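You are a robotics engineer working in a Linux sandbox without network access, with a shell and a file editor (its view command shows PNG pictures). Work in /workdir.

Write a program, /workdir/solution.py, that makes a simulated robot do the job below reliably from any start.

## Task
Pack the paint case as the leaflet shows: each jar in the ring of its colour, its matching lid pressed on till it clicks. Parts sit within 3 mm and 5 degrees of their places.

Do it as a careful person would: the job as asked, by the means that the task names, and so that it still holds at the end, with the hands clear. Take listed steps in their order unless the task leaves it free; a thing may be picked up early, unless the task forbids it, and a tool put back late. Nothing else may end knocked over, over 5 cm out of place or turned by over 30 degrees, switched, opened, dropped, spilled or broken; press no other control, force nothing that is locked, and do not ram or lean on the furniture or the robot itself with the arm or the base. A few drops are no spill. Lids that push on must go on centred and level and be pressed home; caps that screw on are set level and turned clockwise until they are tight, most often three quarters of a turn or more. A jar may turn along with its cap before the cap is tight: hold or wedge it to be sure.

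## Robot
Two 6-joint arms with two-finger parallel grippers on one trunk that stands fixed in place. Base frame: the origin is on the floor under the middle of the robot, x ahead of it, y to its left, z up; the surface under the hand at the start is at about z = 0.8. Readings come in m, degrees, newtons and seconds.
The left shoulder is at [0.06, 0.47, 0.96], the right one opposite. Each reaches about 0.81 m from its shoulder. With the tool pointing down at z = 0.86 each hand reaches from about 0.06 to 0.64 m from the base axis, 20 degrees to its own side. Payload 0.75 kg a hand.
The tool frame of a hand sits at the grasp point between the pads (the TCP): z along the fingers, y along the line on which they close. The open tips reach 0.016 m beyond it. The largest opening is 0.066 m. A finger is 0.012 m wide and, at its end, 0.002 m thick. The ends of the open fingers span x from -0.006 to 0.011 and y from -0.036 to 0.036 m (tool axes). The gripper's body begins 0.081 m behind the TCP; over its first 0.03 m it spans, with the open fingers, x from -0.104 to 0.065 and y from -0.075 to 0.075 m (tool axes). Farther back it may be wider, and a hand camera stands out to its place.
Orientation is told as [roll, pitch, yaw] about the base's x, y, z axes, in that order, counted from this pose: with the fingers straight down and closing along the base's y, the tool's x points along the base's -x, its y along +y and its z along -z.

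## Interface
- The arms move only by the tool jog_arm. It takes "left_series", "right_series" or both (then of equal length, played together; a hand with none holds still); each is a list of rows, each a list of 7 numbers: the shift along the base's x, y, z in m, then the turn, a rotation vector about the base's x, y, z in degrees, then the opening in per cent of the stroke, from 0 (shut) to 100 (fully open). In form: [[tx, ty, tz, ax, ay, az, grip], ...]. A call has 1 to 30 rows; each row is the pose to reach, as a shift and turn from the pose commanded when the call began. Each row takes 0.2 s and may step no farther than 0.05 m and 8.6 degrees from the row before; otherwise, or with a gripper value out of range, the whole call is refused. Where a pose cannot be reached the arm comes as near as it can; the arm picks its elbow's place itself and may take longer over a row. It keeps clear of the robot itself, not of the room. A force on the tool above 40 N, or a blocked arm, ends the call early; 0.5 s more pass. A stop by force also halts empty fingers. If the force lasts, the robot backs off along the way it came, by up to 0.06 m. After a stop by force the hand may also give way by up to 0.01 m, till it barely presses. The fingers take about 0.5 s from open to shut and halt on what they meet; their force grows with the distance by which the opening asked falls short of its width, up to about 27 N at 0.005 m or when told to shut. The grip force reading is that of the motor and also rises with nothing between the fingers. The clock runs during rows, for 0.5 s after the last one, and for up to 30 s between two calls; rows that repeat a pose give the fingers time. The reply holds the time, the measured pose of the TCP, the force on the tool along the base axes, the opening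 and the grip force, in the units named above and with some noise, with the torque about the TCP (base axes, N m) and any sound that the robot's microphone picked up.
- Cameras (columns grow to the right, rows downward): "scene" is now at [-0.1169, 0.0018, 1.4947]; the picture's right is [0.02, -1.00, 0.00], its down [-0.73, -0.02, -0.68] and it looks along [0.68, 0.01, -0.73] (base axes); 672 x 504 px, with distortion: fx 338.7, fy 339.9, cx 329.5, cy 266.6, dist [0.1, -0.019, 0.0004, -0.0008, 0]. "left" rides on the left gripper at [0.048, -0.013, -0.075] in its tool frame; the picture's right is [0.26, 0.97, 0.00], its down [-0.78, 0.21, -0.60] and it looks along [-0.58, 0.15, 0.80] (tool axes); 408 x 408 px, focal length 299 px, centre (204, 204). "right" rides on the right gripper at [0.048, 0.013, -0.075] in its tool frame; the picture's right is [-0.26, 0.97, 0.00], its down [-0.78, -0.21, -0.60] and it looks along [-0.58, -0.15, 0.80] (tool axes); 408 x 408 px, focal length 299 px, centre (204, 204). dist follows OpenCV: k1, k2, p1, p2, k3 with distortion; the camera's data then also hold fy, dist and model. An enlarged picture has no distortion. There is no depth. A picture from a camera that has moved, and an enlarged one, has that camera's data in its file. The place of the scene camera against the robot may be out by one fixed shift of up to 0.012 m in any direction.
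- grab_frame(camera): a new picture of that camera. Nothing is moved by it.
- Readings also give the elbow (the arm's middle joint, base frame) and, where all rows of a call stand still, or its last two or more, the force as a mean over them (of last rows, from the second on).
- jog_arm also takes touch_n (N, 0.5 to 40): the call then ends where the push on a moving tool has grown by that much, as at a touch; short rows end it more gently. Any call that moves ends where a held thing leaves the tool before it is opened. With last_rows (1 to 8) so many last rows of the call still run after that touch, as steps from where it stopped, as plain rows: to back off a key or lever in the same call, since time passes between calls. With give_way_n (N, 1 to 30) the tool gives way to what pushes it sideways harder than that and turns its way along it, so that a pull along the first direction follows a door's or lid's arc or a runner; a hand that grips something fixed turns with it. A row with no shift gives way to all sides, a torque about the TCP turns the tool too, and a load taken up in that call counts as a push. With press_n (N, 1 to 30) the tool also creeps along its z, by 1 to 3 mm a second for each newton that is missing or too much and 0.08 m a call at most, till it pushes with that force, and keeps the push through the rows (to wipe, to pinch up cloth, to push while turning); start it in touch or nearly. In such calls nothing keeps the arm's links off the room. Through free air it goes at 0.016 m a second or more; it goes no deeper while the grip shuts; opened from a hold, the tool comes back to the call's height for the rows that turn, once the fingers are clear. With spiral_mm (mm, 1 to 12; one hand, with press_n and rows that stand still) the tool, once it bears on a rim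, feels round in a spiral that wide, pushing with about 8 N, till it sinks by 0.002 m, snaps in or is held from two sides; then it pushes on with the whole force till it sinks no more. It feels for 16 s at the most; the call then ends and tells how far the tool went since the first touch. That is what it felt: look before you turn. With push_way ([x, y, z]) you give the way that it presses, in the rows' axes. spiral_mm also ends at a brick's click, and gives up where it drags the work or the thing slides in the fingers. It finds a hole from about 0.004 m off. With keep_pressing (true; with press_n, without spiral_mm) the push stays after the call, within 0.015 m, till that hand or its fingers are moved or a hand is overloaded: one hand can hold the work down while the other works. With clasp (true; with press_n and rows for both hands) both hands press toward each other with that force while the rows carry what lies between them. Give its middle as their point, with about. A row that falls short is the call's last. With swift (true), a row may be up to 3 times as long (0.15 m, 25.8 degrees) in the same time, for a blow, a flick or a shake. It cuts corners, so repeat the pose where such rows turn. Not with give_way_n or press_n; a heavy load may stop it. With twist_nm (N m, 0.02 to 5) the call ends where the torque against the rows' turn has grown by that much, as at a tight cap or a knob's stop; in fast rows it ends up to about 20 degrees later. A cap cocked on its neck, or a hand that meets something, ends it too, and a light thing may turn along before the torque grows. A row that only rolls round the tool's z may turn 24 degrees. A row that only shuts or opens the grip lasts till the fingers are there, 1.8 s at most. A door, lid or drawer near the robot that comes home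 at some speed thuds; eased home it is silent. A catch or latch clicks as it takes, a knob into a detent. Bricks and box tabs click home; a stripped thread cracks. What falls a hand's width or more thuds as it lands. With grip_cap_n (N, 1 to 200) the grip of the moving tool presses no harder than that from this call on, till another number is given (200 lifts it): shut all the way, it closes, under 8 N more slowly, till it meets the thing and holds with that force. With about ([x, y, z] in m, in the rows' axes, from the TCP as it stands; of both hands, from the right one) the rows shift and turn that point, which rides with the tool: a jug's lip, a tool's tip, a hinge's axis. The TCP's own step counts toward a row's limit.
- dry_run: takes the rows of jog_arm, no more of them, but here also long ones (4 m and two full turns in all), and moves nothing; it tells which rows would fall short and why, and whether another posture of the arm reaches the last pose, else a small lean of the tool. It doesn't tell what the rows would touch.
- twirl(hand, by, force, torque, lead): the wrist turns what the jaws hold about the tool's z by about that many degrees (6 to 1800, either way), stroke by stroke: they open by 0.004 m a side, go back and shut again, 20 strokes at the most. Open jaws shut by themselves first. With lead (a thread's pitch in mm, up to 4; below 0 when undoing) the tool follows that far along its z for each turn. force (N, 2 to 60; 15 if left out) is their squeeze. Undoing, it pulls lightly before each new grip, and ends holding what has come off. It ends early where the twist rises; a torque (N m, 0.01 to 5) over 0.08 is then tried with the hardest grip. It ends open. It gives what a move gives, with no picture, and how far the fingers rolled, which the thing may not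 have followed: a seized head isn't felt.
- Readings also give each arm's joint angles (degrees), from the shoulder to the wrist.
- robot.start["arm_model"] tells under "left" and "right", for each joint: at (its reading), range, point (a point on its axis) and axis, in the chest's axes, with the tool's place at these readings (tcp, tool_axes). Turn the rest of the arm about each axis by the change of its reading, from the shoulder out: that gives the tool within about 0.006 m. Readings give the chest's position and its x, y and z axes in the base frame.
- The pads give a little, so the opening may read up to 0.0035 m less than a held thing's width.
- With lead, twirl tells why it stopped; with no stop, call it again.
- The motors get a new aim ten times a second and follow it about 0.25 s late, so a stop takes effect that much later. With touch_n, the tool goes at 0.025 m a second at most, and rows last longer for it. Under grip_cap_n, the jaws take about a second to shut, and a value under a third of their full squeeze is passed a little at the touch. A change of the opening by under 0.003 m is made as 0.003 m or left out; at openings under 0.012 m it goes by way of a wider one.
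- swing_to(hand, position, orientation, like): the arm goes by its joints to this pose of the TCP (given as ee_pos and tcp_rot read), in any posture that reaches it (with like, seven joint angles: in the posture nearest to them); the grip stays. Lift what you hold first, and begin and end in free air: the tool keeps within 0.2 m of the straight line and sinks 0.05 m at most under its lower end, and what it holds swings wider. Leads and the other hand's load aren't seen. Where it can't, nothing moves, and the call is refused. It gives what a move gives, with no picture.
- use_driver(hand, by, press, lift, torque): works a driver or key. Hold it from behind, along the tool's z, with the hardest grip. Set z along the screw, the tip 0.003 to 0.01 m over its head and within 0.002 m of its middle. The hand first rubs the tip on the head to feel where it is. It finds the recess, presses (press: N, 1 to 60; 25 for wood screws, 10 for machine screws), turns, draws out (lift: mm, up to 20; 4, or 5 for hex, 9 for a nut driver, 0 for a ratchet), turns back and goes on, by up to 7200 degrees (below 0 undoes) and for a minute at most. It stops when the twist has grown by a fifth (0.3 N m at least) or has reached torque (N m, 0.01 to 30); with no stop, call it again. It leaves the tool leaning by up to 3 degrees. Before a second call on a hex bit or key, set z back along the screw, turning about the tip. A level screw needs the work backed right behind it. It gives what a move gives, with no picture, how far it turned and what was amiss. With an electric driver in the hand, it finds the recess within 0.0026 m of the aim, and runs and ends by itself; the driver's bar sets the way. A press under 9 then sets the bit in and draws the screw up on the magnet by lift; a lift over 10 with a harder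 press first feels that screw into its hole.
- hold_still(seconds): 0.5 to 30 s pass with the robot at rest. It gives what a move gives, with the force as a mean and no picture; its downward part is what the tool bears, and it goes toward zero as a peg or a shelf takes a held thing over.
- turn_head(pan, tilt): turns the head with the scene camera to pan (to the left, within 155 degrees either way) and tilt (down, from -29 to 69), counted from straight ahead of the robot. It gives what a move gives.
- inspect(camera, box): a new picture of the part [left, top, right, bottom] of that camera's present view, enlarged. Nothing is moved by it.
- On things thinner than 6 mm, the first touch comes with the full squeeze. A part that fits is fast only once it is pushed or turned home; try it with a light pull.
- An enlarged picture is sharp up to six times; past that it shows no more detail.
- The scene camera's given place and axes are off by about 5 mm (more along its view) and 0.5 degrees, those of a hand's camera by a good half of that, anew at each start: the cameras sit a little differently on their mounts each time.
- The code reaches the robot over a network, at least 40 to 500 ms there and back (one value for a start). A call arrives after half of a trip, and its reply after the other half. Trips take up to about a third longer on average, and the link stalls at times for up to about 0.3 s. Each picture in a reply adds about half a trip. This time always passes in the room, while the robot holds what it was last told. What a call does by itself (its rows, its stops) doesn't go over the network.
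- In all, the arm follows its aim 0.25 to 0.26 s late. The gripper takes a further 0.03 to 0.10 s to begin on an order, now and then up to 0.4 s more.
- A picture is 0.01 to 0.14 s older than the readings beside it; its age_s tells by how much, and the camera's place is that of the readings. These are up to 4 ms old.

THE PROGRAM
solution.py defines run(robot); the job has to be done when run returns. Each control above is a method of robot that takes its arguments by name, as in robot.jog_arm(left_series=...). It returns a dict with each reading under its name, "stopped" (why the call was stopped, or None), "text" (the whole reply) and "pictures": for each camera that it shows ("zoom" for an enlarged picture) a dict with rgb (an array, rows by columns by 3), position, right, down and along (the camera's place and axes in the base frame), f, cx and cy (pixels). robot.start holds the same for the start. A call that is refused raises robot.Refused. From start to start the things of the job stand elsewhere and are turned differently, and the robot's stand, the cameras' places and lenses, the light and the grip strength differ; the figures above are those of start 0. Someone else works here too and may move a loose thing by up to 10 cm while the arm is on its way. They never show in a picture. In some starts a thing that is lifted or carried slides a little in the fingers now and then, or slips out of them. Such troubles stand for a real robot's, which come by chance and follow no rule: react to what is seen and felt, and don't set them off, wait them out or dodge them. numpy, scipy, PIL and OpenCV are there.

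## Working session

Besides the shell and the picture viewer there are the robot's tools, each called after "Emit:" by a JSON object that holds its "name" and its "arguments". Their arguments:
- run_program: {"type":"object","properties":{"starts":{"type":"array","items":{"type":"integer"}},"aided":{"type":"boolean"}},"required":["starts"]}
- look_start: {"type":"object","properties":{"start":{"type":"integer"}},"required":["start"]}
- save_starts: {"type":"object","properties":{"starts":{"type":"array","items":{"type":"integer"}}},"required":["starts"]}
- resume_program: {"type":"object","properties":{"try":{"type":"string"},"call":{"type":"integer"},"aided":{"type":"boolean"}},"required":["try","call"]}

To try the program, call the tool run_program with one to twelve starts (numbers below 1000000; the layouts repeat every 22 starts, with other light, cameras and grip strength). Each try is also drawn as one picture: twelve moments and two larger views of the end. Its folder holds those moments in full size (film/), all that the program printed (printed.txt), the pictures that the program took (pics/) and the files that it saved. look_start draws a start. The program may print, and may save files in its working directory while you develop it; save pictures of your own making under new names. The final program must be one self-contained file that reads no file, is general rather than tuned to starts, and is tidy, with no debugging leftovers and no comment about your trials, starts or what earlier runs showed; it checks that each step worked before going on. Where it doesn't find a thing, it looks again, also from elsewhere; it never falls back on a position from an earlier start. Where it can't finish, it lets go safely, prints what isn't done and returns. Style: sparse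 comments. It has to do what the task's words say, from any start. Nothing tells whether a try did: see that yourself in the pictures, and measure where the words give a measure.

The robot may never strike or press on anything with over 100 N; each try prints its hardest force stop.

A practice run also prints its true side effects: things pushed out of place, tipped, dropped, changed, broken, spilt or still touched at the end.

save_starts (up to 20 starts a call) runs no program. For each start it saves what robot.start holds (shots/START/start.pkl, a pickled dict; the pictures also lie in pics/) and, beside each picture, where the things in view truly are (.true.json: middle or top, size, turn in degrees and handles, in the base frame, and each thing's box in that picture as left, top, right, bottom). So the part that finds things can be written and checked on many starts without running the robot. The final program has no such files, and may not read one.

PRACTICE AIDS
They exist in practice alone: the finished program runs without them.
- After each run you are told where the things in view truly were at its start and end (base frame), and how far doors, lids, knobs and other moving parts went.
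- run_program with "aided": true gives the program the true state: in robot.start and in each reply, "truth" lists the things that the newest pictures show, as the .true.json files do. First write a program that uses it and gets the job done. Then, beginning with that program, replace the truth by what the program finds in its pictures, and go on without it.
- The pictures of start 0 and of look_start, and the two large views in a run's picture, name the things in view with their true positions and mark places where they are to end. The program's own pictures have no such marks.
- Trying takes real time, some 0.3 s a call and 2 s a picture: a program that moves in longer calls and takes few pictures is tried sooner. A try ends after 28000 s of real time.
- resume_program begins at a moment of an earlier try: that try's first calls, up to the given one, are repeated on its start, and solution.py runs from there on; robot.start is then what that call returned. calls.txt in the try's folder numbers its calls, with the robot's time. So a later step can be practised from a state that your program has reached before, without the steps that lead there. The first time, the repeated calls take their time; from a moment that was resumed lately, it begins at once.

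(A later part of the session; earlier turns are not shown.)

```bash
cd /workdir; cat > /tmp/stat.py <<'E'
import json,pickle,numpy as np
for k in list(range(26)):
    T={}
    for c in ('scene','left','right'):
        for t in json.load(open(f'shots/{k}/pics/000_{c}.true.json'))['things']: T[t['name']]=t
    s=pickle.load(open(f'shots/{k}/start.pkl','rb'))
    c=T['beech paint case']
    print(k,len(T),'case',c['centre'],c['yaw'],'| div',T['pale divider']['centre'][:2],T['pale divider']['yaw'],T['dark divider']['centre'][:2],'| cam',np.round(s['pictures']['scene']['position'],2),round(s['pictures']['scene']['f']))
    print('     tilted:',[(n.replace(' pigment','').replace(' jar lid',' lid'),t['tilt'],t['centre']) for n,t in T.items() if t['tilt']>2])
E
python3 /tmp/stat.py
```

```text
0 16 case [0.47, -0.001, 0.817] -96.0 | div [0.5, -0.275] -90.0 [0.55, -0.275] | cam [-0.12  0.    1.49] 339
     tilted: [('green jar', 57, [0.603, 0.256, 0.826]), ('teal stone muller', 18, [0.522, -0.451, 0.841]), ('white lid', 18, [0.395, 0.502, 0.812])]
1 16 case [0.421, 0.057, 0.817] -94.0 | div [0.45, -0.225] -90.0 [0.5, -0.225] | cam [-0.11  0.01  1.5 ] 308
     tilted: [('green jar', 17, [0.54, 0.268, 0.827]), ('teal stone muller', 17, [0.509, -0.402, 0.84])]
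2 16 case [0.356, -0.051, 0.817] -101.0 | div [0.422, -0.348] -91.0 [0.472, -0.349] | cam [-0.14 -0.    1.47] 350
     tilted: [('white mixing cup', 90, [0.237, -0.311, 0.822]), ('white lid', 25, [0.296, 0.446, 0.814])]
3 16 case [0.478, 0.053, 0.817] -88.0 | div [0.494, -0.233] -85.0 [0.544, -0.229] | cam [-0.12  0.01  1.5 ] 265
     tilted: [('yellow jar', 90, [0.613, 0.362, 0.818]), ('black jar', 90, [0.613, 0.45, 0.818]), ('white mixing cup', 16, [0.356, -0.365, 0.832]), ('pink brush soap', 17, [0.35, -0.271, 0.834])]
4 16 case [0.516, -0.08, 0.817] -90.0 | div [0.569, -0.356] -90.0 [0.619, -0.356] | cam [-0.12 -0.01  1.49] 293
     tilted: [('white lid', 24, [0.43, 0.406, 0.813])]
5 16 case [0.45, 0.058, 0.817] -96.0 | div [0.436, -0.231] -90.0 [0.486, -0.231] | cam [-0.12  0.    1.49] 293
     tilted: [('red jar', 18, [0.539, 0.546, 0.827]), ('white lid', 16, [0.321, 0.543, 0.811])]
6 16 case [0.38, 0.01, 0.817] -90.0 | div [0.4, -0.275] -90.0 [0.45, -0.275] | cam [-0.13  0.01  1.48] 283
     tilted: [('red jar', 17, [0.463, 0.51, 0.827]), ('green jar', 17, [0.49, 0.424, 0.827]), ('white lid', 23, [0.264, 0.452, 0.813])]
7 16 case [0.409, 0.054, 0.817] -82.0 | div [0.4, -0.225] -90.0 [0.45, -0.225] | cam [-0.12  0.01  1.49] 247
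     tilted: [('green jar', 90, [0.513, 0.277, 0.818]), ('teal stone muller', 19, [0.388, -0.4, 0.841]), ('white lid', 16, [0.267, 0.538, 0.812])]
8 16 case [0.38, 0.01, 0.817] -90.0 | div [0.388, -0.262] -86.0 [0.438, -0.259] | cam [-0.12  0.01  1.49] 328
     tilted: []
9 16 case [0.36, -0.041, 0.817] -90.0 | div [0.423, -0.311] -90.0 [0.473, -0.311] | cam [-0.12  0.    1.49] 304
     tilted: []
10 16 case [0.402, -0.045, 0.817] -85.0 | div [0.402, -0.329] -92.0 [0.452, -0.33] | cam [-0.13  0.    1.48] 264
     tilted: []
11 16 case [0.444, 0.008, 0.817] -91.0 | div [0.502, -0.265] -87.0 [0.552, -0.263] | cam [-0.12  0.    1.49] 327
     tilted: [('red jar', 90, [0.607, 0.428, 0.818]), ('white mixing cup', 88, [0.404, -0.486, 0.822]), ('white lid', 17, [0.406, 0.503, 0.812]), ('yellow lid', 19, [0.36, 0.284, 0.812])]
12 16 case [0.396, -0.039, 0.817] -78.0 | div [0.414, -0.326] -88.0 [0.464, -0.324] | cam [-0.13 -0.    1.48] 302
     tilted: [('yellow lid', 20, [0.265, 0.286, 0.812])]
13 16 case [0.456, -0.047, 0.817] -88.0 | div [0.5, -0.325] -90.0 [0.55, -0.325] | cam [-0.12 -0.01  1.49] 265
     tilted: [('yellow jar', 90, [0.618, 0.301, 0.818]), ('green jar', 90, [0.606, 0.198, 0.818]), ('teal stone muller', 19, [0.533, -0.5, 0.841]), ('white mixing cup', 17, [0.351, -0.464, 0.832]), ('pink brush soap', 13, [0.351, -0.279, 0.834]), ('white lid', 21, [0.391, 0.449, 0.813])]
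14 16 case [0.369, -0.138, 0.817] -92.0 | div [0.407, -0.434] -93.0 [0.457, -0.436] | cam [-0.12 -0.02  1.49] 351
     tilted: []
15 16 case [0.53, 0.06, 0.817] -90.0 | div [0.555, -0.224] -89.0 [0.605, -0.223] | cam [-0.12 -0.01  1.49] 251
     tilted: [('teal stone muller', 16, [0.536, -0.402, 0.84])]
16 16 case [0.342, -0.076, 0.817] -91.0 | div [0.4, -0.375] -90.0 [0.45, -0.375] | cam [-0.13 -0.    1.47] 298
     tilted: [('red jar', 51, [0.504, 0.385, 0.827]), ('white mixing cup', 15, [0.249, -0.337, 0.832]), ('white lid', 22, [0.268, 0.373, 0.813])]
17 16 case [0.407, 0.055, 0.817] -89.0 | div [0.408, -0.227] -97.0 [0.457, -0.233] | cam [-0.13  0.    1.47] 325
     tilted: [('green jar', 90, [0.504, 0.272, 0.818]), ('yellow lid', 22, [0.262, 0.37, 0.813])]
18 16 case [0.378, -0.008, 0.817] -81.0 | div [0.417, -0.297] -94.0 [0.466, -0.3] | cam [-0.13  0.    1.48] 291
     tilted: [('pink brush soap', 16, [0.27, -0.299, 0.834]), ('yellow lid', 16, [0.256, 0.312, 0.811]), ('red lid', 25, [0.378, 0.2, 0.814])]
19 16 case [0.533, -0.095, 0.817] -89.0 | div [0.506, -0.376] -84.0 [0.556, -0.37] | cam [-0.13 -0.01  1.48] 322
     tilted: [('black jar', 90, [0.611, 0.322, 0.818]), ('yellow lid', 23, [0.363, 0.201, 0.813])]
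20 16 case [0.35, -0.101, 0.817] -89.0 | div [0.419, -0.393] -91.0 [0.469, -0.395] | cam [-0.12 -0.01  1.5 ] 286
     tilted: []
21 16 case [0.396, 0.06, 0.817] -89.0 | div [0.392, -0.241] -88.0 [0.442, -0.24] | cam [-0.12  0.01  1.49] 344
     tilted: [('pink brush soap', 18, [0.248, -0.348, 0.834]), ('white lid', 20, [0.327, 0.554, 0.812])]
22 16 case [0.47, -0.001, 0.817] -96.0 | div [0.5, -0.275] -90.0 [0.55, -0.275] | cam [-0.11  0.    1.5 ] 328
     tilted: [('green jar', 57, [0.603, 0.256, 0.826]), ('teal stone muller', 18, [0.522, -0.451, 0.841]), ('white lid', 18, [0.395, 0.502, 0.812])]
23 16 case [0.421, 0.057, 0.817] -94.0 | div [0.45, -0.225] -90.0 [0.5, -0.225] | cam [-0.11  0.01  1.5 ] 252
     tilted: [('green jar', 17, [0.54, 0.268, 0.827]), ('teal stone muller', 17, [0.509, -0.402, 0.84])]
24 16 case [0.356, -0.051, 0.817] -101.0 | div [0.422, -0.348] -91.0 [0.472, -0.349] | cam [-0.13 -0.01  1.48] 245
     tilted: [('white mixing cup', 90, [0.237, -0.311, 0.822]), ('white lid', 25, [0.296, 0.446, 0.814])]
25 16 case [0.478, 0.053, 0.817] -88.0 | div [0.494, -0.233] -85.0 [0.544, -0.229] | cam [-0.11  0.    1.5 ] 281
     tilted: [('yellow jar', 90, [0.613, 0.362, 0.818]), ('black jar', 90, [0.613, 0.45, 0.818]), ('white mixing cup', 16, [0.356, -0.365, 0.832]), ('pink brush soap', 17, [0.35, -0.271, 0.834])]
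```

Emit:
{"name": "look_start", "arguments": {"start": 3}}

```text
clock: 0.0
left_ee_pos: [0.3737, 0.1857, 1.0165]
left_tcp_rot: [0.7, 0.6, -0.2]
left_wrist_force: [0.4, 0.3, 0.5]
left_torque: [0.0, 0.03, -0.04]
left_width: 0.066
left_grip_force: 0.1
left_joint angles: [42.2, 13.4, 0.0, 80.7, -0.1, 86.8, 42.0]
left_elbow: [0.154, 0.3839, 1.238]
right_ee_pos: [0.3442, -0.0746, 1.0376]
right_tcp_rot: [-0.8, 0.5, 0.2]
right_wrist_force: [-0.4, -0.3, -0.1]
right_torque: [-0.01, 0.0, -0.01]
right_width: 0.066
right_grip_force: 0.1
right_joint angles: [54.3, 27.9, 0.0, 54.5, 0.0, 98.7, 54.0]
right_elbow: [0.1728, -0.3128, 1.197]
chest position: [-0.0, 0.0, 0.9599]
chest axes: [[1.0, 0.0, 0.0], [0.0, 1.0, 0.0], [0.0, 0.0, 1.0]]
head pan, tilt: [8.9, 46.0]
pictures: runs/003_start3/pics/000_scene.png, runs/003_start3/pics/000_right.png, runs/003_start3/pics/000_left.png
```

View /workdir/runs/003_start3/pics/000_left.png

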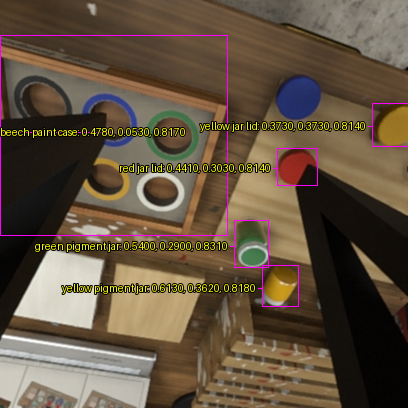

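```bash
cd /workdir; cat > solution.py <<'E'
import numpy as np, pickle
def run(robot):
    r = robot.start
    print(r.get('truth'))
    up = [[0, 0.04*(i+1)/1, 0.02*(i+1), 0,0,0,100] for i in range(7)]
    dn = [[0, -0.04*(i+1), 0.02*(i+1), 0,0,0,100] for i in range(7)]
    r = robot.jog_arm(left_series=up, right_series=dn)
    print(r['text']); print(r.keys(), r['pictures'].keys())
    r = robot.grab_frame(camera='scene')
    print(r['text'])
    p = r['pictures']['scene']
    def proj(X):
        d = np.array(X)-p['position']
        return p['cx']+p['f']*(d@p['right'])/(d@p['along']), p['cy']+p['f']*(d@p['down'])/(d@p['along'])
    boxes = [[275,78,345,138],[345,78,420,138],[275,130,345,190],[345,130,420,190],[370,135,415,180],[265,240,410,330],[335,245,410,320],[265,240,350,320],[405,235,535,335],[410,240,480,300],[110,225,270,325]]
    for b in boxes:
        r = robot.inspect(camera='scene', box=b)
        print(r['text'], {k:(v if k!='rgb' else v.shape) for k,v in r['pictures']['zoom'].items()})
E
```

```text
(no output)
```

Emit:
{"name": "run_program", "arguments": {"starts": [0], "aided": true}}

```text
start 0: the program ran to its end; ended at 8 s after 13 calls; force stops 0; side effects: none; picture: runs/004_start0/film.png
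truly, at the start (base frame, m): beech paint case middle [0.47, -0.001, 0.817], turned -96.0 degrees; white pigment jar middle [0.47, 0.384, 0.831], turned -90.0 degrees; yellow pigment jar middle [0.57, 0.323, 0.831], turned -31.0 degrees; red pigment jar middle [0.54, 0.456, 0.831], turned -90.0 degrees; green pigment jar middle [0.603, 0.256, 0.826], turned 166.0 degrees; blue pigment jar middle [0.481, 0.487, 0.831], turned 134.0 degrees; black pigment jar middle [0.526, 0.388, 0.831], turned 139.0 degrees; pale divider middle [0.5, -0.275, 0.828], turned -90.0 degrees; dark divider middle [0.55, -0.275, 0.828], turned -90.0 degrees; teal stone muller middle [0.522, -0.451, 0.841], turned 79.0 degrees; brown binder bottle middle [0.37, -0.243, 0.851], turned -89.0 degrees; white mixing cup middle [0.454, -0.394, 0.836], turned 92.0 degrees; pink brush soap middle [0.459, -0.274, 0.837], turned 171.0 degrees; white jar lid middle [0.395, 0.502, 0.812], turned 68.0 degrees; yellow jar lid middle [0.392, 0.363, 0.814], turned 127.0 degrees; red jar lid middle [0.47, 0.24, 0.814], turned -90.0 degrees
truly, at the end (base frame, m): beech paint case middle [0.47, -0.001, 0.817], turned -96.0 degrees; white pigment jar middle [0.47, 0.384, 0.831], turned -90.0 degrees; yellow pigment jar middle [0.57, 0.323, 0.831], turned -31.0 degrees; red pigment jar middle [0.54, 0.456, 0.831], turned -90.0 degrees; green pigment jar middle [0.603, 0.256, 0.826], turned 166.0 degrees; blue pigment jar middle [0.481, 0.487, 0.831], turned 134.0 degrees; black pigment jar middle [0.526, 0.388, 0.831], turned 139.0 degrees; pale divider middle [0.5, -0.275, 0.828], turned -90.0 degrees; dark divider middle [0.55, -0.275, 0.828], turned -90.0 degrees; teal stone muller middle [0.522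, -0.451, 0.841], turned 79.0 degrees; brown binder bottle middle [0.37, -0.243, 0.851], turned -89.0 degrees; white mixing cup middle [0.454, -0.394, 0.836], turned 92.0 degrees; pink brush soap middle [0.459, -0.274, 0.837], turned 171.0 degrees; white jar lid middle [0.395, 0.502, 0.812], turned 68.0 degrees; yellow jar lid middle [0.392, 0.363, 0.814], turned 127.0 degrees; red jar lid middle [0.47, 0.24, 0.814], turned -90.0 degrees
: 1162.5, 'age_s': 0.025, 'rgb': (506, 672, 3)}
8.62 times; it has an f, cx and cy of its own {'position': array([-0.1169,  0.0018,  1.4947]), 'right': array([ 0.0207, -0.9998,  0.    ]), 'down': array([-0.7321, -0.0151, -0.681 ]), 'along': array([ 0.6809,  0.0141, -0.7322]), 'f': 2919.7, 'cx': -115.9, 'cy': 1156.1, 'age_s': 0.017, 'rgb': (506, 672, 3)}
11.51 times; it has an f, cx and cy of its own {'position': array([-0.1169,  0.0018,  1.4947]), 'right': array([ 0.0207, -0.9998,  0.    ]), 'down': array([-0.7321, -0.0151, -0.681 ]), 'along': array([ 0.6809,  0.0141, -0.7322]), 'f': 3900.1, 'cx': -381.0, 'cy': 1488.1, 'age_s': 0.019, 'rgb': (506, 672, 3)}
4.66 times; it has an f, cx and cy of its own {'position': array([-0.1169,  0.0018,  1.4947]), 'right': array([ 0.0207, -0.9998,  0.    ]), 'down': array([-0.7321, -0.0151, -0.681 ]), 'along': array([ 0.6809,  0.0141, -0.7322]), 'f': 1578.2, 'cx': 298.9, 'cy': 167.7, 'age_s': 0.02, 'rgb': (506, 672, 3)}
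6.78 times; it has an f, cx and cy of its own {'position': array([-0.1169,  0.0018,  1.4947]), 'right': array([ 0.0207, -0.9998,  0.    ]), 'down': array([-0.7321, -0.0151, -0.681 ]), 'along': array([ 0.6809,  0.0141, -0.7322]), 'f': 2295.6, 'cx': 45.9, 'cy': 146.0, 'age_s': 0.022, 'rgb': (506, 672, 3)}
6.35 times; it has an f, cx and cy of its own {'position': array([-0.1169,  0.0018,  1.4947]), 'right': array([ 0.0207, -0.9998,  0.    ]), 'down': array([-0.7321, -0.0151, -0.681 ]), 'along': array([ 0.6809,  0.0141, -0.7322]), 'f': 2152.3, 'cx': 474.9, 'cy': 168.5, 'age_s': 0.014, 'rgb': (506, 672, 3)}
5.11 times; it has an f, cx and cy of its own {'position': array([-0.1169,  0.0018,  1.4947]), 'right': array([ 0.0207, -0.9998,  0.    ]), 'down': array([-0.7321, -0.0151, -0.681 ]), 'along': array([ 0.6809,  0.0141, -0.7322]), 'f': 1731.9, 'cx': -365.1, 'cy': 160.1, 'age_s': 0.038, 'rgb': (506, 672, 3)}
8.50 times; it has an f, cx and cy of its own {'position': array([-0.1169,  0.0018,  1.4947]), 'right': array([ 0.0207, -0.9998,  0.    ]), 'down': array([-0.7321, -0.0151, -0.681 ]), 'along': array([ 0.6809,  0.0141, -0.7322]), 'f': 2880.4, 'cx': -633.4, 'cy': 224.1, 'age_s': 0.03, 'rgb': (506, 672, 3)}
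4.41 times; it has an f, cx and cy of its own {'position': array([-0.1169,  0.0018,  1.4947]), 'right': array([ 0.0207, -0.9998,  0.    ]), 'down': array([-0.7321, -0.0151, -0.681 ]), 'along': array([ 0.6809,  0.0141, -0.7322]), 'f': 1493.5, 'cx': 932.6, 'cy': 216.1, 'age_s': 0.045, 'rgb': (506, 672, 3)}
```

```bash
cd /workdir/runs/004_start0; ls . pics; head -c 3500 printed.txt | tail -c 1800; cat calls.txt | head -5; python3 -c "
from PIL import Image
import glob
fs=sorted(glob.glob('pics/*zoom.png'))
print(fs)
W=Image.new('RGB',(1344,1012))
for i in range(4): W.paste(Image.open(fs[i]),((i%2)*672,(i//2)*506))
W.save('/tmp/a.png')
W=Image.new('RGB',(1344,1518))
for i,k in enumerate([4,6,7,8,9,10]): W.paste(Image.open(fs[k]),((i%2)*672,(i//2)*506))
W.save('/tmp/b.png')
"
```

```text
.:
calls.txt
film
film.png
pics
printed.txt
solution.py

pics:
000_left.json
000_left.png
000_right.json
000_right.png
000_scene.json
000_scene.png
002_scene.json
002_scene.png
003_zoom.json
003_zoom.png
004_zoom.json
004_zoom.png
005_zoom.json
005_zoom.png
006_zoom.json
006_zoom.png
007_zoom.json
007_zoom.png
008_zoom.json
008_zoom.png
009_zoom.json
009_zoom.png
010_zoom.json
010_zoom.png
011_zoom.json
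011_zoom.png
012_zoom.json
012_zoom.png
013_zoom.json
013_zoom.png
': [0.046, 0.045, 0.056], 'yaw': 92.0, 'tilt': 0, 'foot_top_z': [0.808, 0.864]}, {'name': 'pink brush soap', 'centre': [0.459, -0.274, 0.837], 'size': [0.042, 0.042, 0.058], 'yaw': 171.0, 'tilt': 0, 'foot_top_z': [0.808, 0.866]}, {'name': 'white jar lid', 'centre': [0.395, 0.502, 0.812], 'size': [0.038, 0.038, 0.013], 'yaw': 68.0, 'tilt': 18, 'foot_top_z': [0.798, 0.826]}, {'name': 'yellow jar lid', 'centre': [0.392, 0.363, 0.814], 'size': [0.038, 0.038, 0.013], 'yaw': 127.0, 'tilt': 0, 'foot_top_z': [0.808, 0.821]}, {'name': 'red jar lid', 'centre': [0.47, 0.24, 0.814], 'size': [0.038, 0.038, 0.013], 'yaw': -90.0, 'tilt': 0, 'foot_top_z': [0.808, 0.821]}]
clock: 2.1
left_ee_pos: [0.3076, 0.4572, 1.2215]
left_tcp_rot: [-0.1, 0.6, -0.1]
left_wrist_force: [-8.1, 0.4, -11.1]
left_torque: [-0.06, -0.18, -0.01]
left_width: 0.0661
left_grip_force: 0.1
left_joint angles: [2.9, -12.4, 0.0, 71.2, 0.1, 121.9, 2.8]
left_elbow: [0.0539, 0.47, 1.2659]
right_ee_pos: [0.3379, -0.389, 1.1553]
right_tcp_rot: [-0.3, 1.5, 0.0]
right_wrist_force: [1.9, 0.8, -4.3]
right_torque: [0.0, -0.22, 0.01]
right_width: 0.0661
right_grip_force: 0.1
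right_joint angles: [16.1, -9.6, 0.0, 82.3, 0.2, 108.9, 16.1]
right_elbow: [0.0682, -0.468, 1.266]
left joints allow a turn about the tool's z of: [170.0, -170.0]
right joints allow a turn about the tool's z of: [160.0, -190.0]
chest position: [0.0, 0.0001, 0.9601]
chest axes: [[1.0, 0.0, 0.0], [0.0, 1.0, 0.0], [0.0, 0.0, 1.0]]
head pan, tilt: [1.2, 47.1]
dict_keys(['stopped', 'text', 'clock', 'left_ee_pos', 'left_tcp_rot', 'left_wrist_force', 'left_torque', 'left_width', 'left_grip_force', 'left_joint angles', 'left_elbow', 'right_ee_pos', 'right_tcp_rot', 'right_wrist_force', 'right_torque', 'right_width', 'right_grip_force', 'right_joint angles', 'right_1 2.1 s jog_arm
2 2.4 s grab_frame
3 2.9 s inspect
4 3.4 s inspect
5 3.9 s inspect
['pics/003_zoom.png', 'pics/004_zoom.png', 'pics/005_zoom.png', 'pics/006_zoom.png', 'pics/007_zoom.png', 'pics/008_zoom.png', 'pics/009_zoom.png', 'pics/010_zoom.png', 'pics/011_zoom.png', 'pics/012_zoom.png', 'pics/013_zoom.png']
```

View /tmp/a.png

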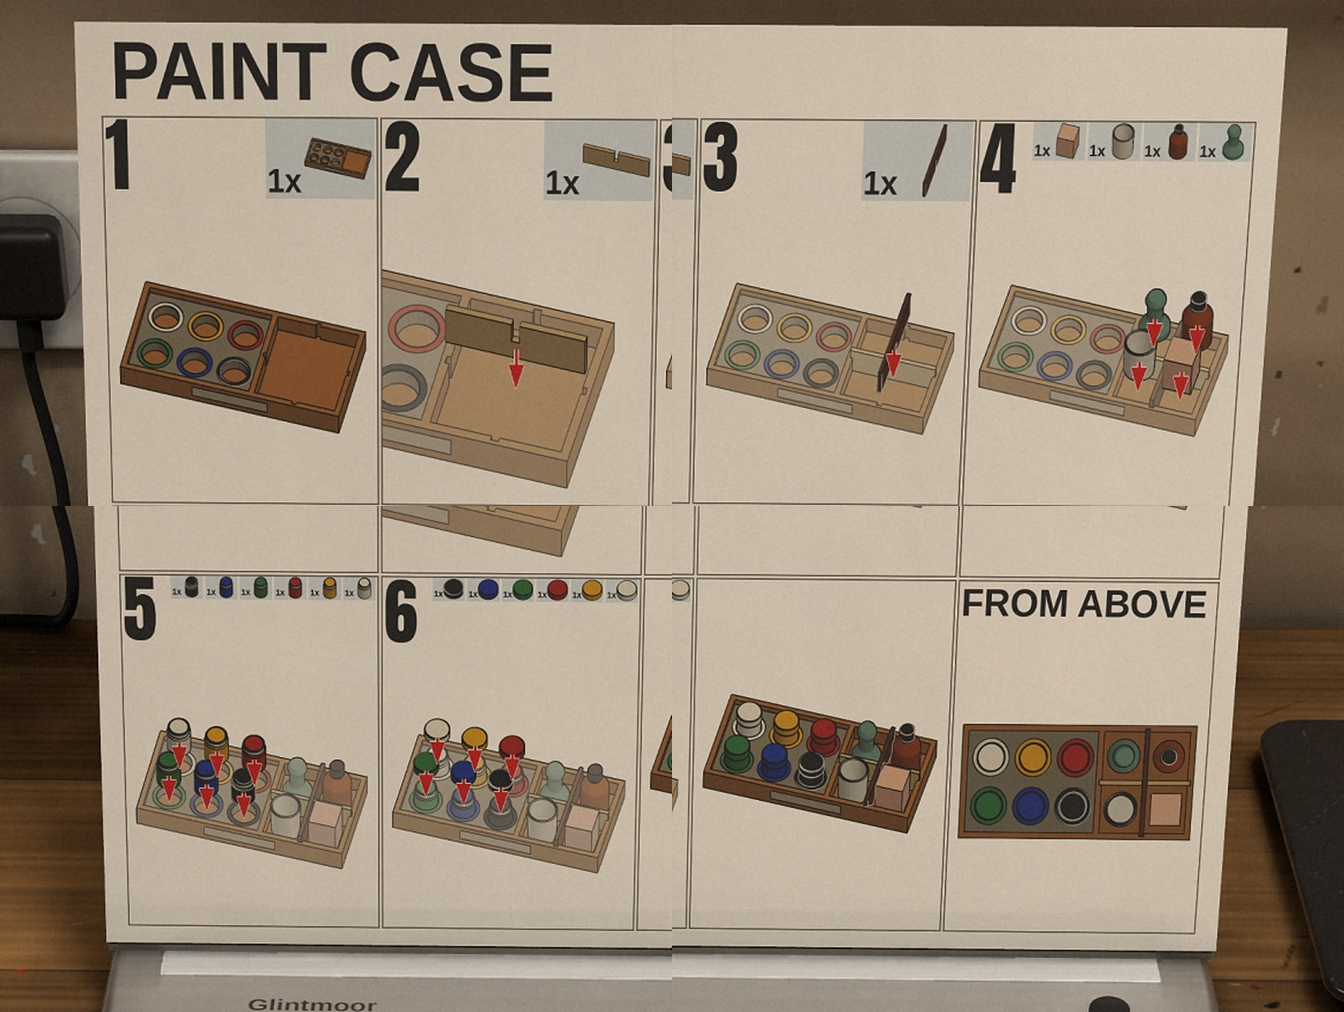

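View /tmp/b.png

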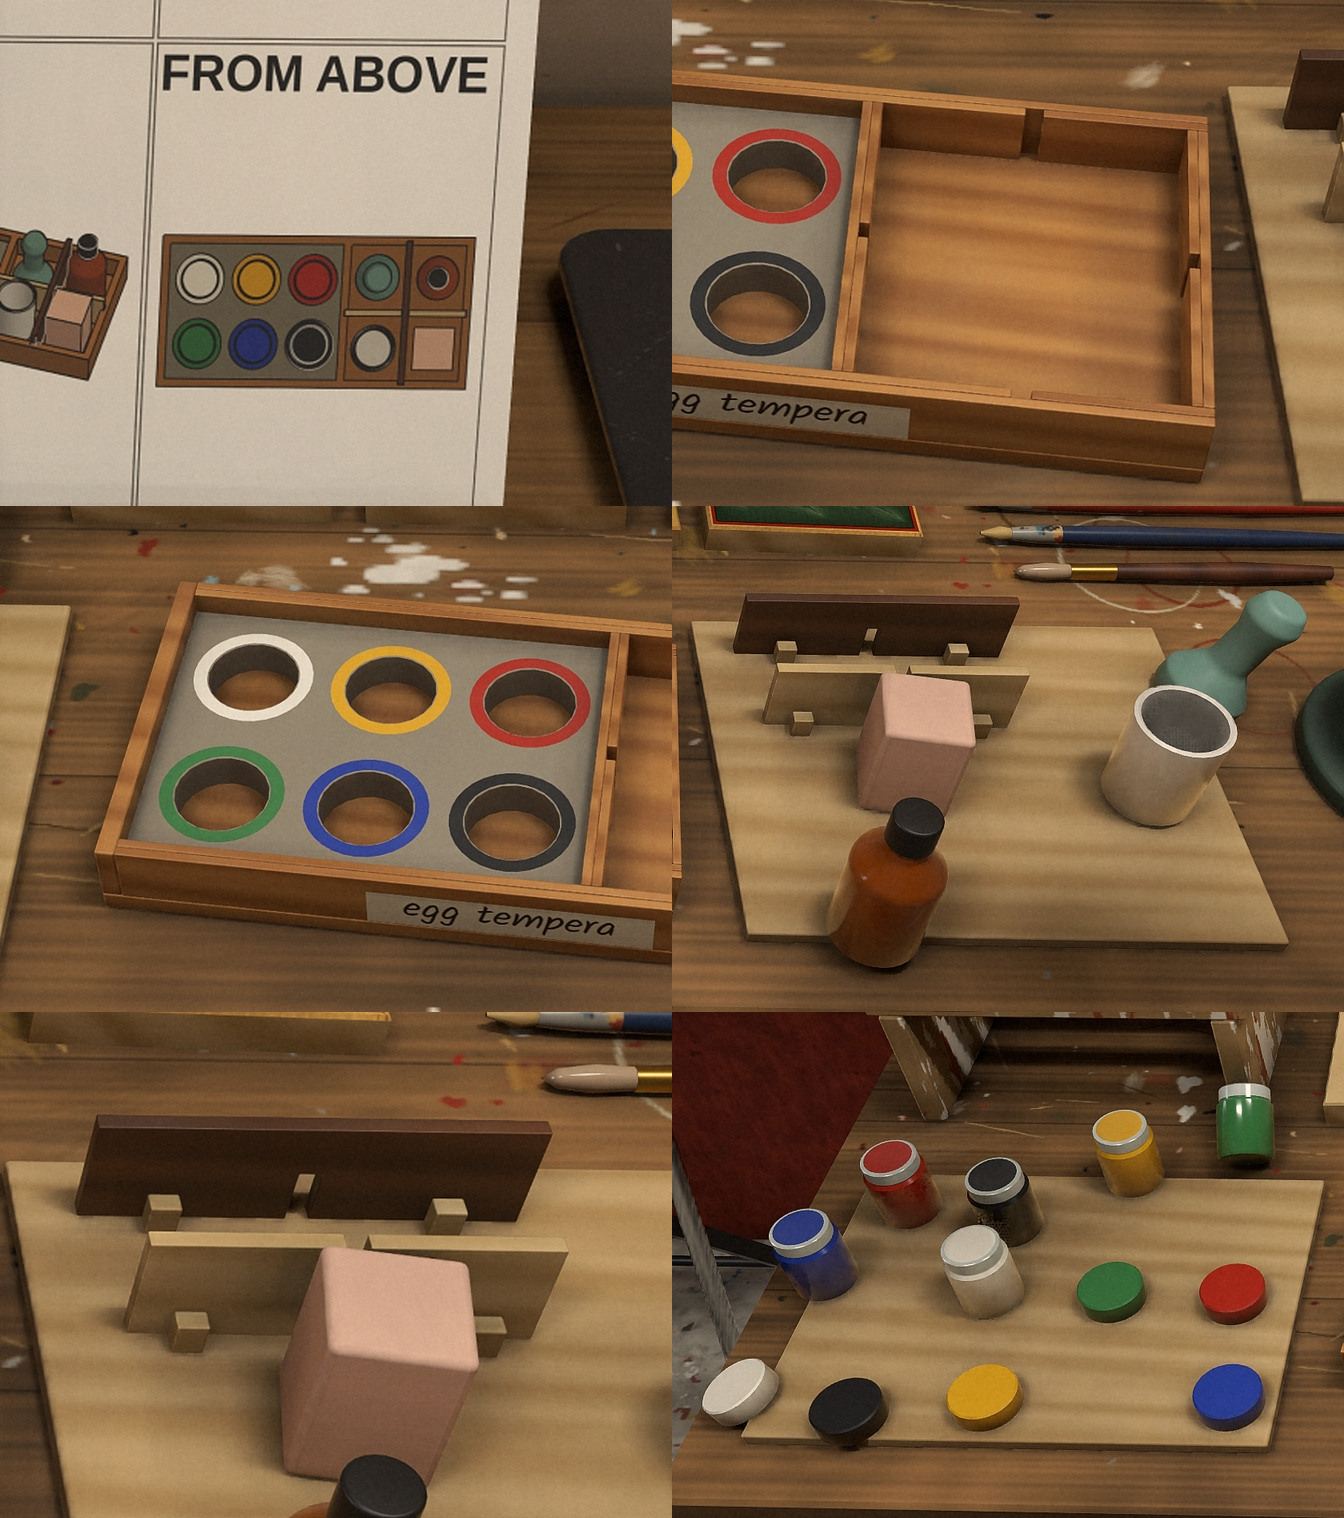

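```bash
mkdir -p /workdir/dev; cd /workdir; cat > dev/base0.py <<'E'
import numpy as np, pickle
from scipy.spatial.transform import Rotation as Rot
R0 = np.diag([-1.,1,-1])
LOG=[]
def Rof(r,h): return Rot.from_euler('xyz', r[h+'_tcp_rot'], degrees=True).as_matrix()@R0
def tool(yaw, lean=0, side=0):
    return Rot.from_euler('z',yaw,degrees=True).as_matrix()@Rot.from_euler('y',-lean,degrees=True).as_matrix()@Rot.from_euler('x',side,degrees=True).as_matrix()@R0
class B:
    def __init__(s, robot):
        s.robot=robot; s.r=robot.start; s.grip={'left':100,'right':100}
        LOG.append(('start',{},s.r))
    def call(s,name,**k):
        r=getattr(s.robot,name)(**k)
        LOG.append((name,k,r))
        if 'left_ee_pos' in r: s.r=r
        return r
    def rel(s,h,d,rv=(0,0,0),step=0.03,astep=7,hold=0,**k):
        d=np.array(d,float); rv=np.array(rv,float)
        n=int(max(1,np.ceil(np.linalg.norm(d)/step),np.ceil(np.linalg.norm(rv)/astep)))
        rows=[[*map(float,d*(i+1)/n),*map(float,rv*(i+1)/n),s.grip[h]] for i in range(n)]
        rows+= [rows[-1]]*hold
        return s.call('jog_arm',**{h+'_series':rows},**k)
    def go(s,h,p,R,it=2,**k):
        for i in range(it):
            d=np.array(p)-s.r[h+'_ee_pos']; rv=Rot.from_matrix(R@Rof(s.r,h).T).as_rotvec(degrees=True)
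            r=s.rel(h,d,rv,**k)
        return r
    def zoom(s,X,half):
        p=s.robot.start['pictures']['scene']
        d=np.array(X)-p['position']; z=d@p['along']; x=d@p['right']/z; y=d@p['down']/z
        r2=x*x+y*y; k=1+p['dist'][0]*r2+p['dist'][1]*r2*r2
        u=p['cx']+p['f']*x*k; v=p['cy']+p['fy']*y*k; w=half/z*p['f']
        return s.call('inspect',camera='scene',box=[float(u-w),float(v-.75*w),float(u+w),float(v+.75*w)])
    def save(s): pickle.dump(LOG,open('log.pkl','wb'))
E
cat dev/base0.py > solution.py; cat >> solution.py <<'E'
def run(robot):
    b=B(robot)
    try:
        b.go('right',[0.33,-0.4,1.1],tool(0),it=1)
        b.go('left',[0.33,0.4,1.1],tool(0),it=1)
        C=[t for t in robot.start['truth'] if 'case' in t['name']][0]['centre']
        b.zoom(np.array(C)+[0,0.07,0],0.12); b.zoom(np.array(C)+[0,-0.09,0],0.12); b.zoom(C,0.2)
        for h,sg in (('left',1),('right',-1)):
            for (dx,dy,z,yaw,lean) in [(0,0.07,0.96,-40,10),(0,0.07,0.90,-40,10),(0,0.07,0.87,-40,10),(-0.03,0.07,0.90,0,0),(0,0.07,0.90,-90,10),(0,0.04,0.90,-45,30),(0,0.04,0.90,-45,45),(-0.03,0.1,0.9,-45,0),(-0.03,0.1,0.9,45,0),(0,0.07,0.90,-40,10)]:
                P=[C[0]+dx,C[1]+(dy if sg>0 else dy-0.09),z]
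                r=b.go(h,P,tool(yaw*sg,lean))
                print(h,P,yaw*sg,lean,r[h+'_ee_pos'],r[h+'_tcp_rot'],r[h+'_joint angles'],r[h+'_wrist_force'],r['stopped'])
                b.call('grab_frame',camera=h)
                if z>0.88 and lean in (0,45) or yaw==-90: b.zoom(np.array(P)+[-0.02,0.02*sg,0.07],0.17)
            r=b.call('inspect',camera=h,box=[0,0,408,408]); print(r['text'],r['pictures']['zoom']['rgb'].shape)
            r=b.call('inspect',camera=h,box=[104,20,304,220]); print(r['text'],r['pictures']['zoom']['rgb'].shape)
            b.grip[h]=0; b.rel(h,[0,0,0],hold=3); b.call('grab_frame',camera=h); b.grip[h]=100
            b.go(h,[0.33,0.4*sg,1.1],tool(0),it=1)
    finally: b.save()
E
```

```text
(no output)
```

Emit:
{"name": "run_program", "arguments": {"starts": [8], "aided": true}}

```text
start 8: the program ran to its end; ended at 86 s after 85 calls; force stops 0; side effects: none; picture: runs/005_start8/film.png
truly, at the start (base frame, m): beech paint case middle [0.38, 0.01, 0.817], turned -90.0 degrees; white pigment jar middle [0.357, 0.364, 0.831], turned 26.0 degrees; yellow pigment jar middle [0.44, 0.312, 0.831], turned -90.0 degrees; red pigment jar middle [0.427, 0.456, 0.831], turned -89.0 degrees; green pigment jar middle [0.445, 0.206, 0.831], turned -70.0 degrees; blue pigment jar middle [0.37, 0.456, 0.831], turned -90.0 degrees; black pigment jar middle [0.427, 0.399, 0.831], turned -92.0 degrees; pale divider middle [0.388, -0.262, 0.828], turned -86.0 degrees; dark divider middle [0.438, -0.259, 0.828], turned -86.0 degrees; teal stone muller middle [0.458, -0.401, 0.844], turned 155.0 degrees; brown binder bottle middle [0.321, -0.235, 0.851], turned 92.0 degrees; white mixing cup middle [0.276, -0.381,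 0.836], turned 82.0 degrees; pink brush soap middle [0.311, -0.303, 0.837], turned -86.0 degrees; white jar lid middle [0.306, 0.482, 0.814], turned -165.0 degrees; yellow jar lid middle [0.3, 0.312, 0.814], turned -90.0 degrees; red jar lid middle [0.376, 0.222, 0.814], turned -167.0 degrees
truly, at the end (base frame, m): beech paint case middle [0.38, 0.01, 0.817], turned -90.0 degrees; white pigment jar middle [0.357, 0.364, 0.831], turned 26.0 degrees; yellow pigment jar middle [0.44, 0.312, 0.831], turned -90.0 degrees; red pigment jar middle [0.427, 0.456, 0.831], turned -89.0 degrees; green pigment jar middle [0.445, 0.206, 0.831], turned -70.0 degrees; blue pigment jar middle [0.37, 0.456, 0.831], turned -90.0 degrees; black pigment jar middle [0.427, 0.399, 0.831], turned -92.0 degrees; pale divider middle [0.388, -0.262, 0.828], turned -86.0 degrees; dark divider middle [0.438, -0.259, 0.828], turned -86.0 degrees; teal stone muller middle [0.458, -0.401, 0.844], turned 155.0 degrees; brown binder bottle middle [0.321, -0.235, 0.851], turned 92.0 degrees; white mixing cup middle [0.276, -0.381, 0.836], turned 82.0 degrees; pink brush soap middle [0.311, -0.303, 0.837], turned -86.0 degrees; white jar lid middle [0.306, 0.482, 0.814], turned -165.0 degrees; yellow jar lid middle [0.3, 0.312, 0.814], turned -90.0 degrees; red jar lid middle [0.376, 0.222, 0.814], turned -167.0 degrees
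.4, -2.3] None
left [0.38, 0.05, 0.9] -45 30 [0.3805, 0.0499, 0.9005] [0.5, -30.0, -45.1] [54.7, 21.7, 0.0, 96.8, -9.9, 32.4, 16.7] [6.1, -12.2, -3.0] None
left [0.38, 0.05, 0.9] -45 45 [0.3795, 0.0493, 0.8999] [0.3, -45.1, -46.2] [55.4, 18.5, 0.0, 109.5, -43.2, 10.1, 49.2] [4.2, -8.2, -5.1] None
left [0.35, 0.11, 0.9] -45 0 [0.3491, 0.1112, 0.9014] [-0.1, -0.1, -44.9] [51.1, 24.8, 0.0, 85.9, 0.1, 69.2, 6.1] [-5.4, 6.2, 1.5] None
left [0.35, 0.11, 0.9] 45 0 [0.3498, 0.1078, 0.8943] [0.4, 0.0, 45.1] [51.3, 26.2, 0.0, 85.1, 0.1, 69.2, 96.4] [6.0, -8.2, 0.8] None
left [0.38, 0.08, 0.9] -40 10 [0.3828, 0.079, 0.9037] [-0.3, -10.4, -40.0] [51.1, 26.9, 0.0, 82.6, -1.9, 60.3, 11.8] [0.1, 2.6, 3.8] None
1.00 times; it has an f, cx and cy of its own (408, 408, 3)
2.04 times; it has an f, cx and cy of its own (408, 408, 3)
right [0.38, -0.00999999999999999, 0.96] 40 10 [0.3798, -0.0102, 0.9602] [0.0, -10.0, 40.0] [56.2, 36.7, 0.0, 54.9, -2.8, 78.9, 16.4] [-10.9, -16.2, -4.2] None
right [0.38, -0.00999999999999999, 0.9] 40 10 [0.3805, -0.0096, 0.8996] [-0.1, -10.2, 40.0] [56.2, 38.5, 0.0, 63.3, -3.1, 68.5, 17.0] [1.9, 2.5, 4.1] None
right [0.38, -0.00999999999999999, 0.87] 40 10 [0.3796, -0.0109, 0.869] [0.0, -9.9, 40.1] [56.2, 40.1, 0.0, 66.5, -3.1, 63.9, 17.2] [0.7, 0.5, 4.1] None
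right [0.35, -0.00999999999999999, 0.9] 0 0 [0.3497, -0.0083, 0.8973] [0.0, 0.0, -0.1] [57.9, 43.0, 0.0, 54.9, 0.0, 82.1, 57.9] [5.9, 10.5, 2.3] None
right [0.38, -0.00999999999999999, 0.9] 90 10 [0.3824, -0.0093, 0.8968] [0.3, -9.9, 89.9] [52.8, 40.6, 0.0, 60.1, 6.5, 71.7, -38.8] [13.6, 18.9, -1.0] None
right [0.38, -0.039999999999999994, 0.9] 45 30 [0.3787, -0.039, 0.9005] [-0.8, -30.4, 45.4] [55.8, 22.9, 0.0, 95.0, -11.1, 32.9, 18.3] [7.7, 12.0, -1.9] None
right [0.38, -0.039999999999999994, 0.9] 45 45 [0.3798, -0.04, 0.901] [-0.2, -45.3, 45.4] [56.3, 19.6, 0.0, 107.6, -44.8, 11.4, 51.9] [7.3, 11.4, -4.7] None
right [0.35, 0.02000000000000001, 0.9] 45 0 [0.3473, 0.0212, 0.9008] [0.1, 0.2, 45.4] [59.6, 50.7, 0.0, 40.0, 0.1, 89.5, 14.2] [-13.0, -20.9, -3.2] None
right [0.35, 0.02000000000000001, 0.9] -45 0 [0.3485, 0.0204, 0.8865] [-1.0, -0.5, -45.1] [59.6, 51.9, 0.0, 40.3, -0.2, 88.8, 104.7] [14.9, 27.0, -0.2] None
right [0.38, -0.00999999999999999, 0.9] 40 10 [0.3826, -0.0115, 0.9006] [0.3, -9.8, 40.1] [55.7, 38.6, 0.0, 62.9, -2.5, 69.1, 16.2] [12.3, 17.9, -0.7] None
1.00 times; it has an f, cx and cy of its own (408, 408, 3)
2.04 times; it has an f, cx and cy of its own (408, 408, 3)
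```

```bash
cd /workdir; cat > dev/mont.py <<'E'
import sys,glob
from PIL import Image,ImageDraw
def mont(fs,out,cols,scale=1.0):
    ims=[Image.open(f).convert('RGB') if isinstance(f,str) else Image.fromarray(f) for f in fs]
    w=int(max(i.width for i in ims)*scale); h=int(max(i.height for i in ims)*scale)
    W=Image.new('RGB',(w*cols,h*((len(ims)+cols-1)//cols)))
    for k,(im,f) in enumerate(zip(ims,fs)):
        im=im.resize((int(im.width*scale),int(im.height*scale)),Image.LANCZOS)
        ImageDraw.Draw(im).text((3,3),f.split('/')[-1] if isinstance(f,str) else str(k),fill=(255,255,0))
        W.paste(im,((k%cols)*w,(k//cols)*h))
    W.save(out)
if __name__=='__main__':
    mont(sys.argv[4:],sys.argv[1],int(sys.argv[2]),float(sys.argv[3]))
E
cd runs/005_start8; ls . ; ls pics/*.png | tr '\n' ' '; python3 ../../dev/mont.py /tmp/a.png 3 1 pics/008_left.png pics/012_left.png  pics/015_left.png pics/026_left.png pics/029_left.png pics/041_zoom.png
```

```text
calls.txt
film
film.png
log.pkl
pics
printed.txt
solution.py
pics/000_left.png pics/000_right.png pics/000_scene.png pics/004_zoom.png pics/005_zoom.png pics/006_zoom.png pics/009_left.png pics/013_left.png pics/016_left.png pics/020_left.png pics/021_zoom.png pics/024_left.png pics/025_zoom.png pics/029_left.png pics/032_left.png pics/033_zoom.png pics/037_left.png pics/038_zoom.png pics/042_left.png pics/043_zoom.png pics/046_left.png pics/047_zoom.png pics/048_zoom.png pics/051_left.png pics/056_right.png pics/060_right.png pics/063_right.png pics/067_right.png pics/068_zoom.png pics/071_right.png pics/072_zoom.png pics/076_right.png pics/079_right.png pics/080_zoom.png pics/084_right.png pics/085_zoom.png pics/089_right.png pics/090_zoom.png pics/093_right.png pics/094_zoom.png pics/095_zoom.png pics/098_right.png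 Traceback (most recent call last):
  File "/workdir/runs/005_start8/../../dev/mont.py", line 13, in <module>
    mont(sys.argv[4:],sys.argv[1],int(sys.argv[2]),float(sys.argv[3]))
    ~~~~^^^^^^^^^^^^^^^^^^^^^^^^^^^^^^^^^^^^^^^^^^^^^^^^^^^^^^^^^^^^^^
  File "/workdir/runs/005_start8/../../dev/mont.py", line 4, in mont
    ims=[Image.open(f).convert('RGB') if isinstance(f,str) else Image.fromarray(f) for f in fs]
         ~~~~~~~~~~^^^
    fp = builtins.open(filename, "rb")
FileNotFoundError: [Errno 2] No such file or directory: 'pics/008_left.png'
```

```bash
cd /workdir/runs/005_start8; python3 ../../dev/mont.py /tmp/a.png 3 1 pics/009_left.png pics/013_left.png  pics/016_left.png pics/029_left.png pics/048_zoom.png pics/051_left.png pics/060_right.png pics/076_right.png pics/098_right.png;  python3 ../../dev/mont.py /tmp/b.png 2 1 pics/021_zoom.png pics/025_zoom.png pics/033_zoom.png pics/043_zoom.png
```

```text
(no output)
```

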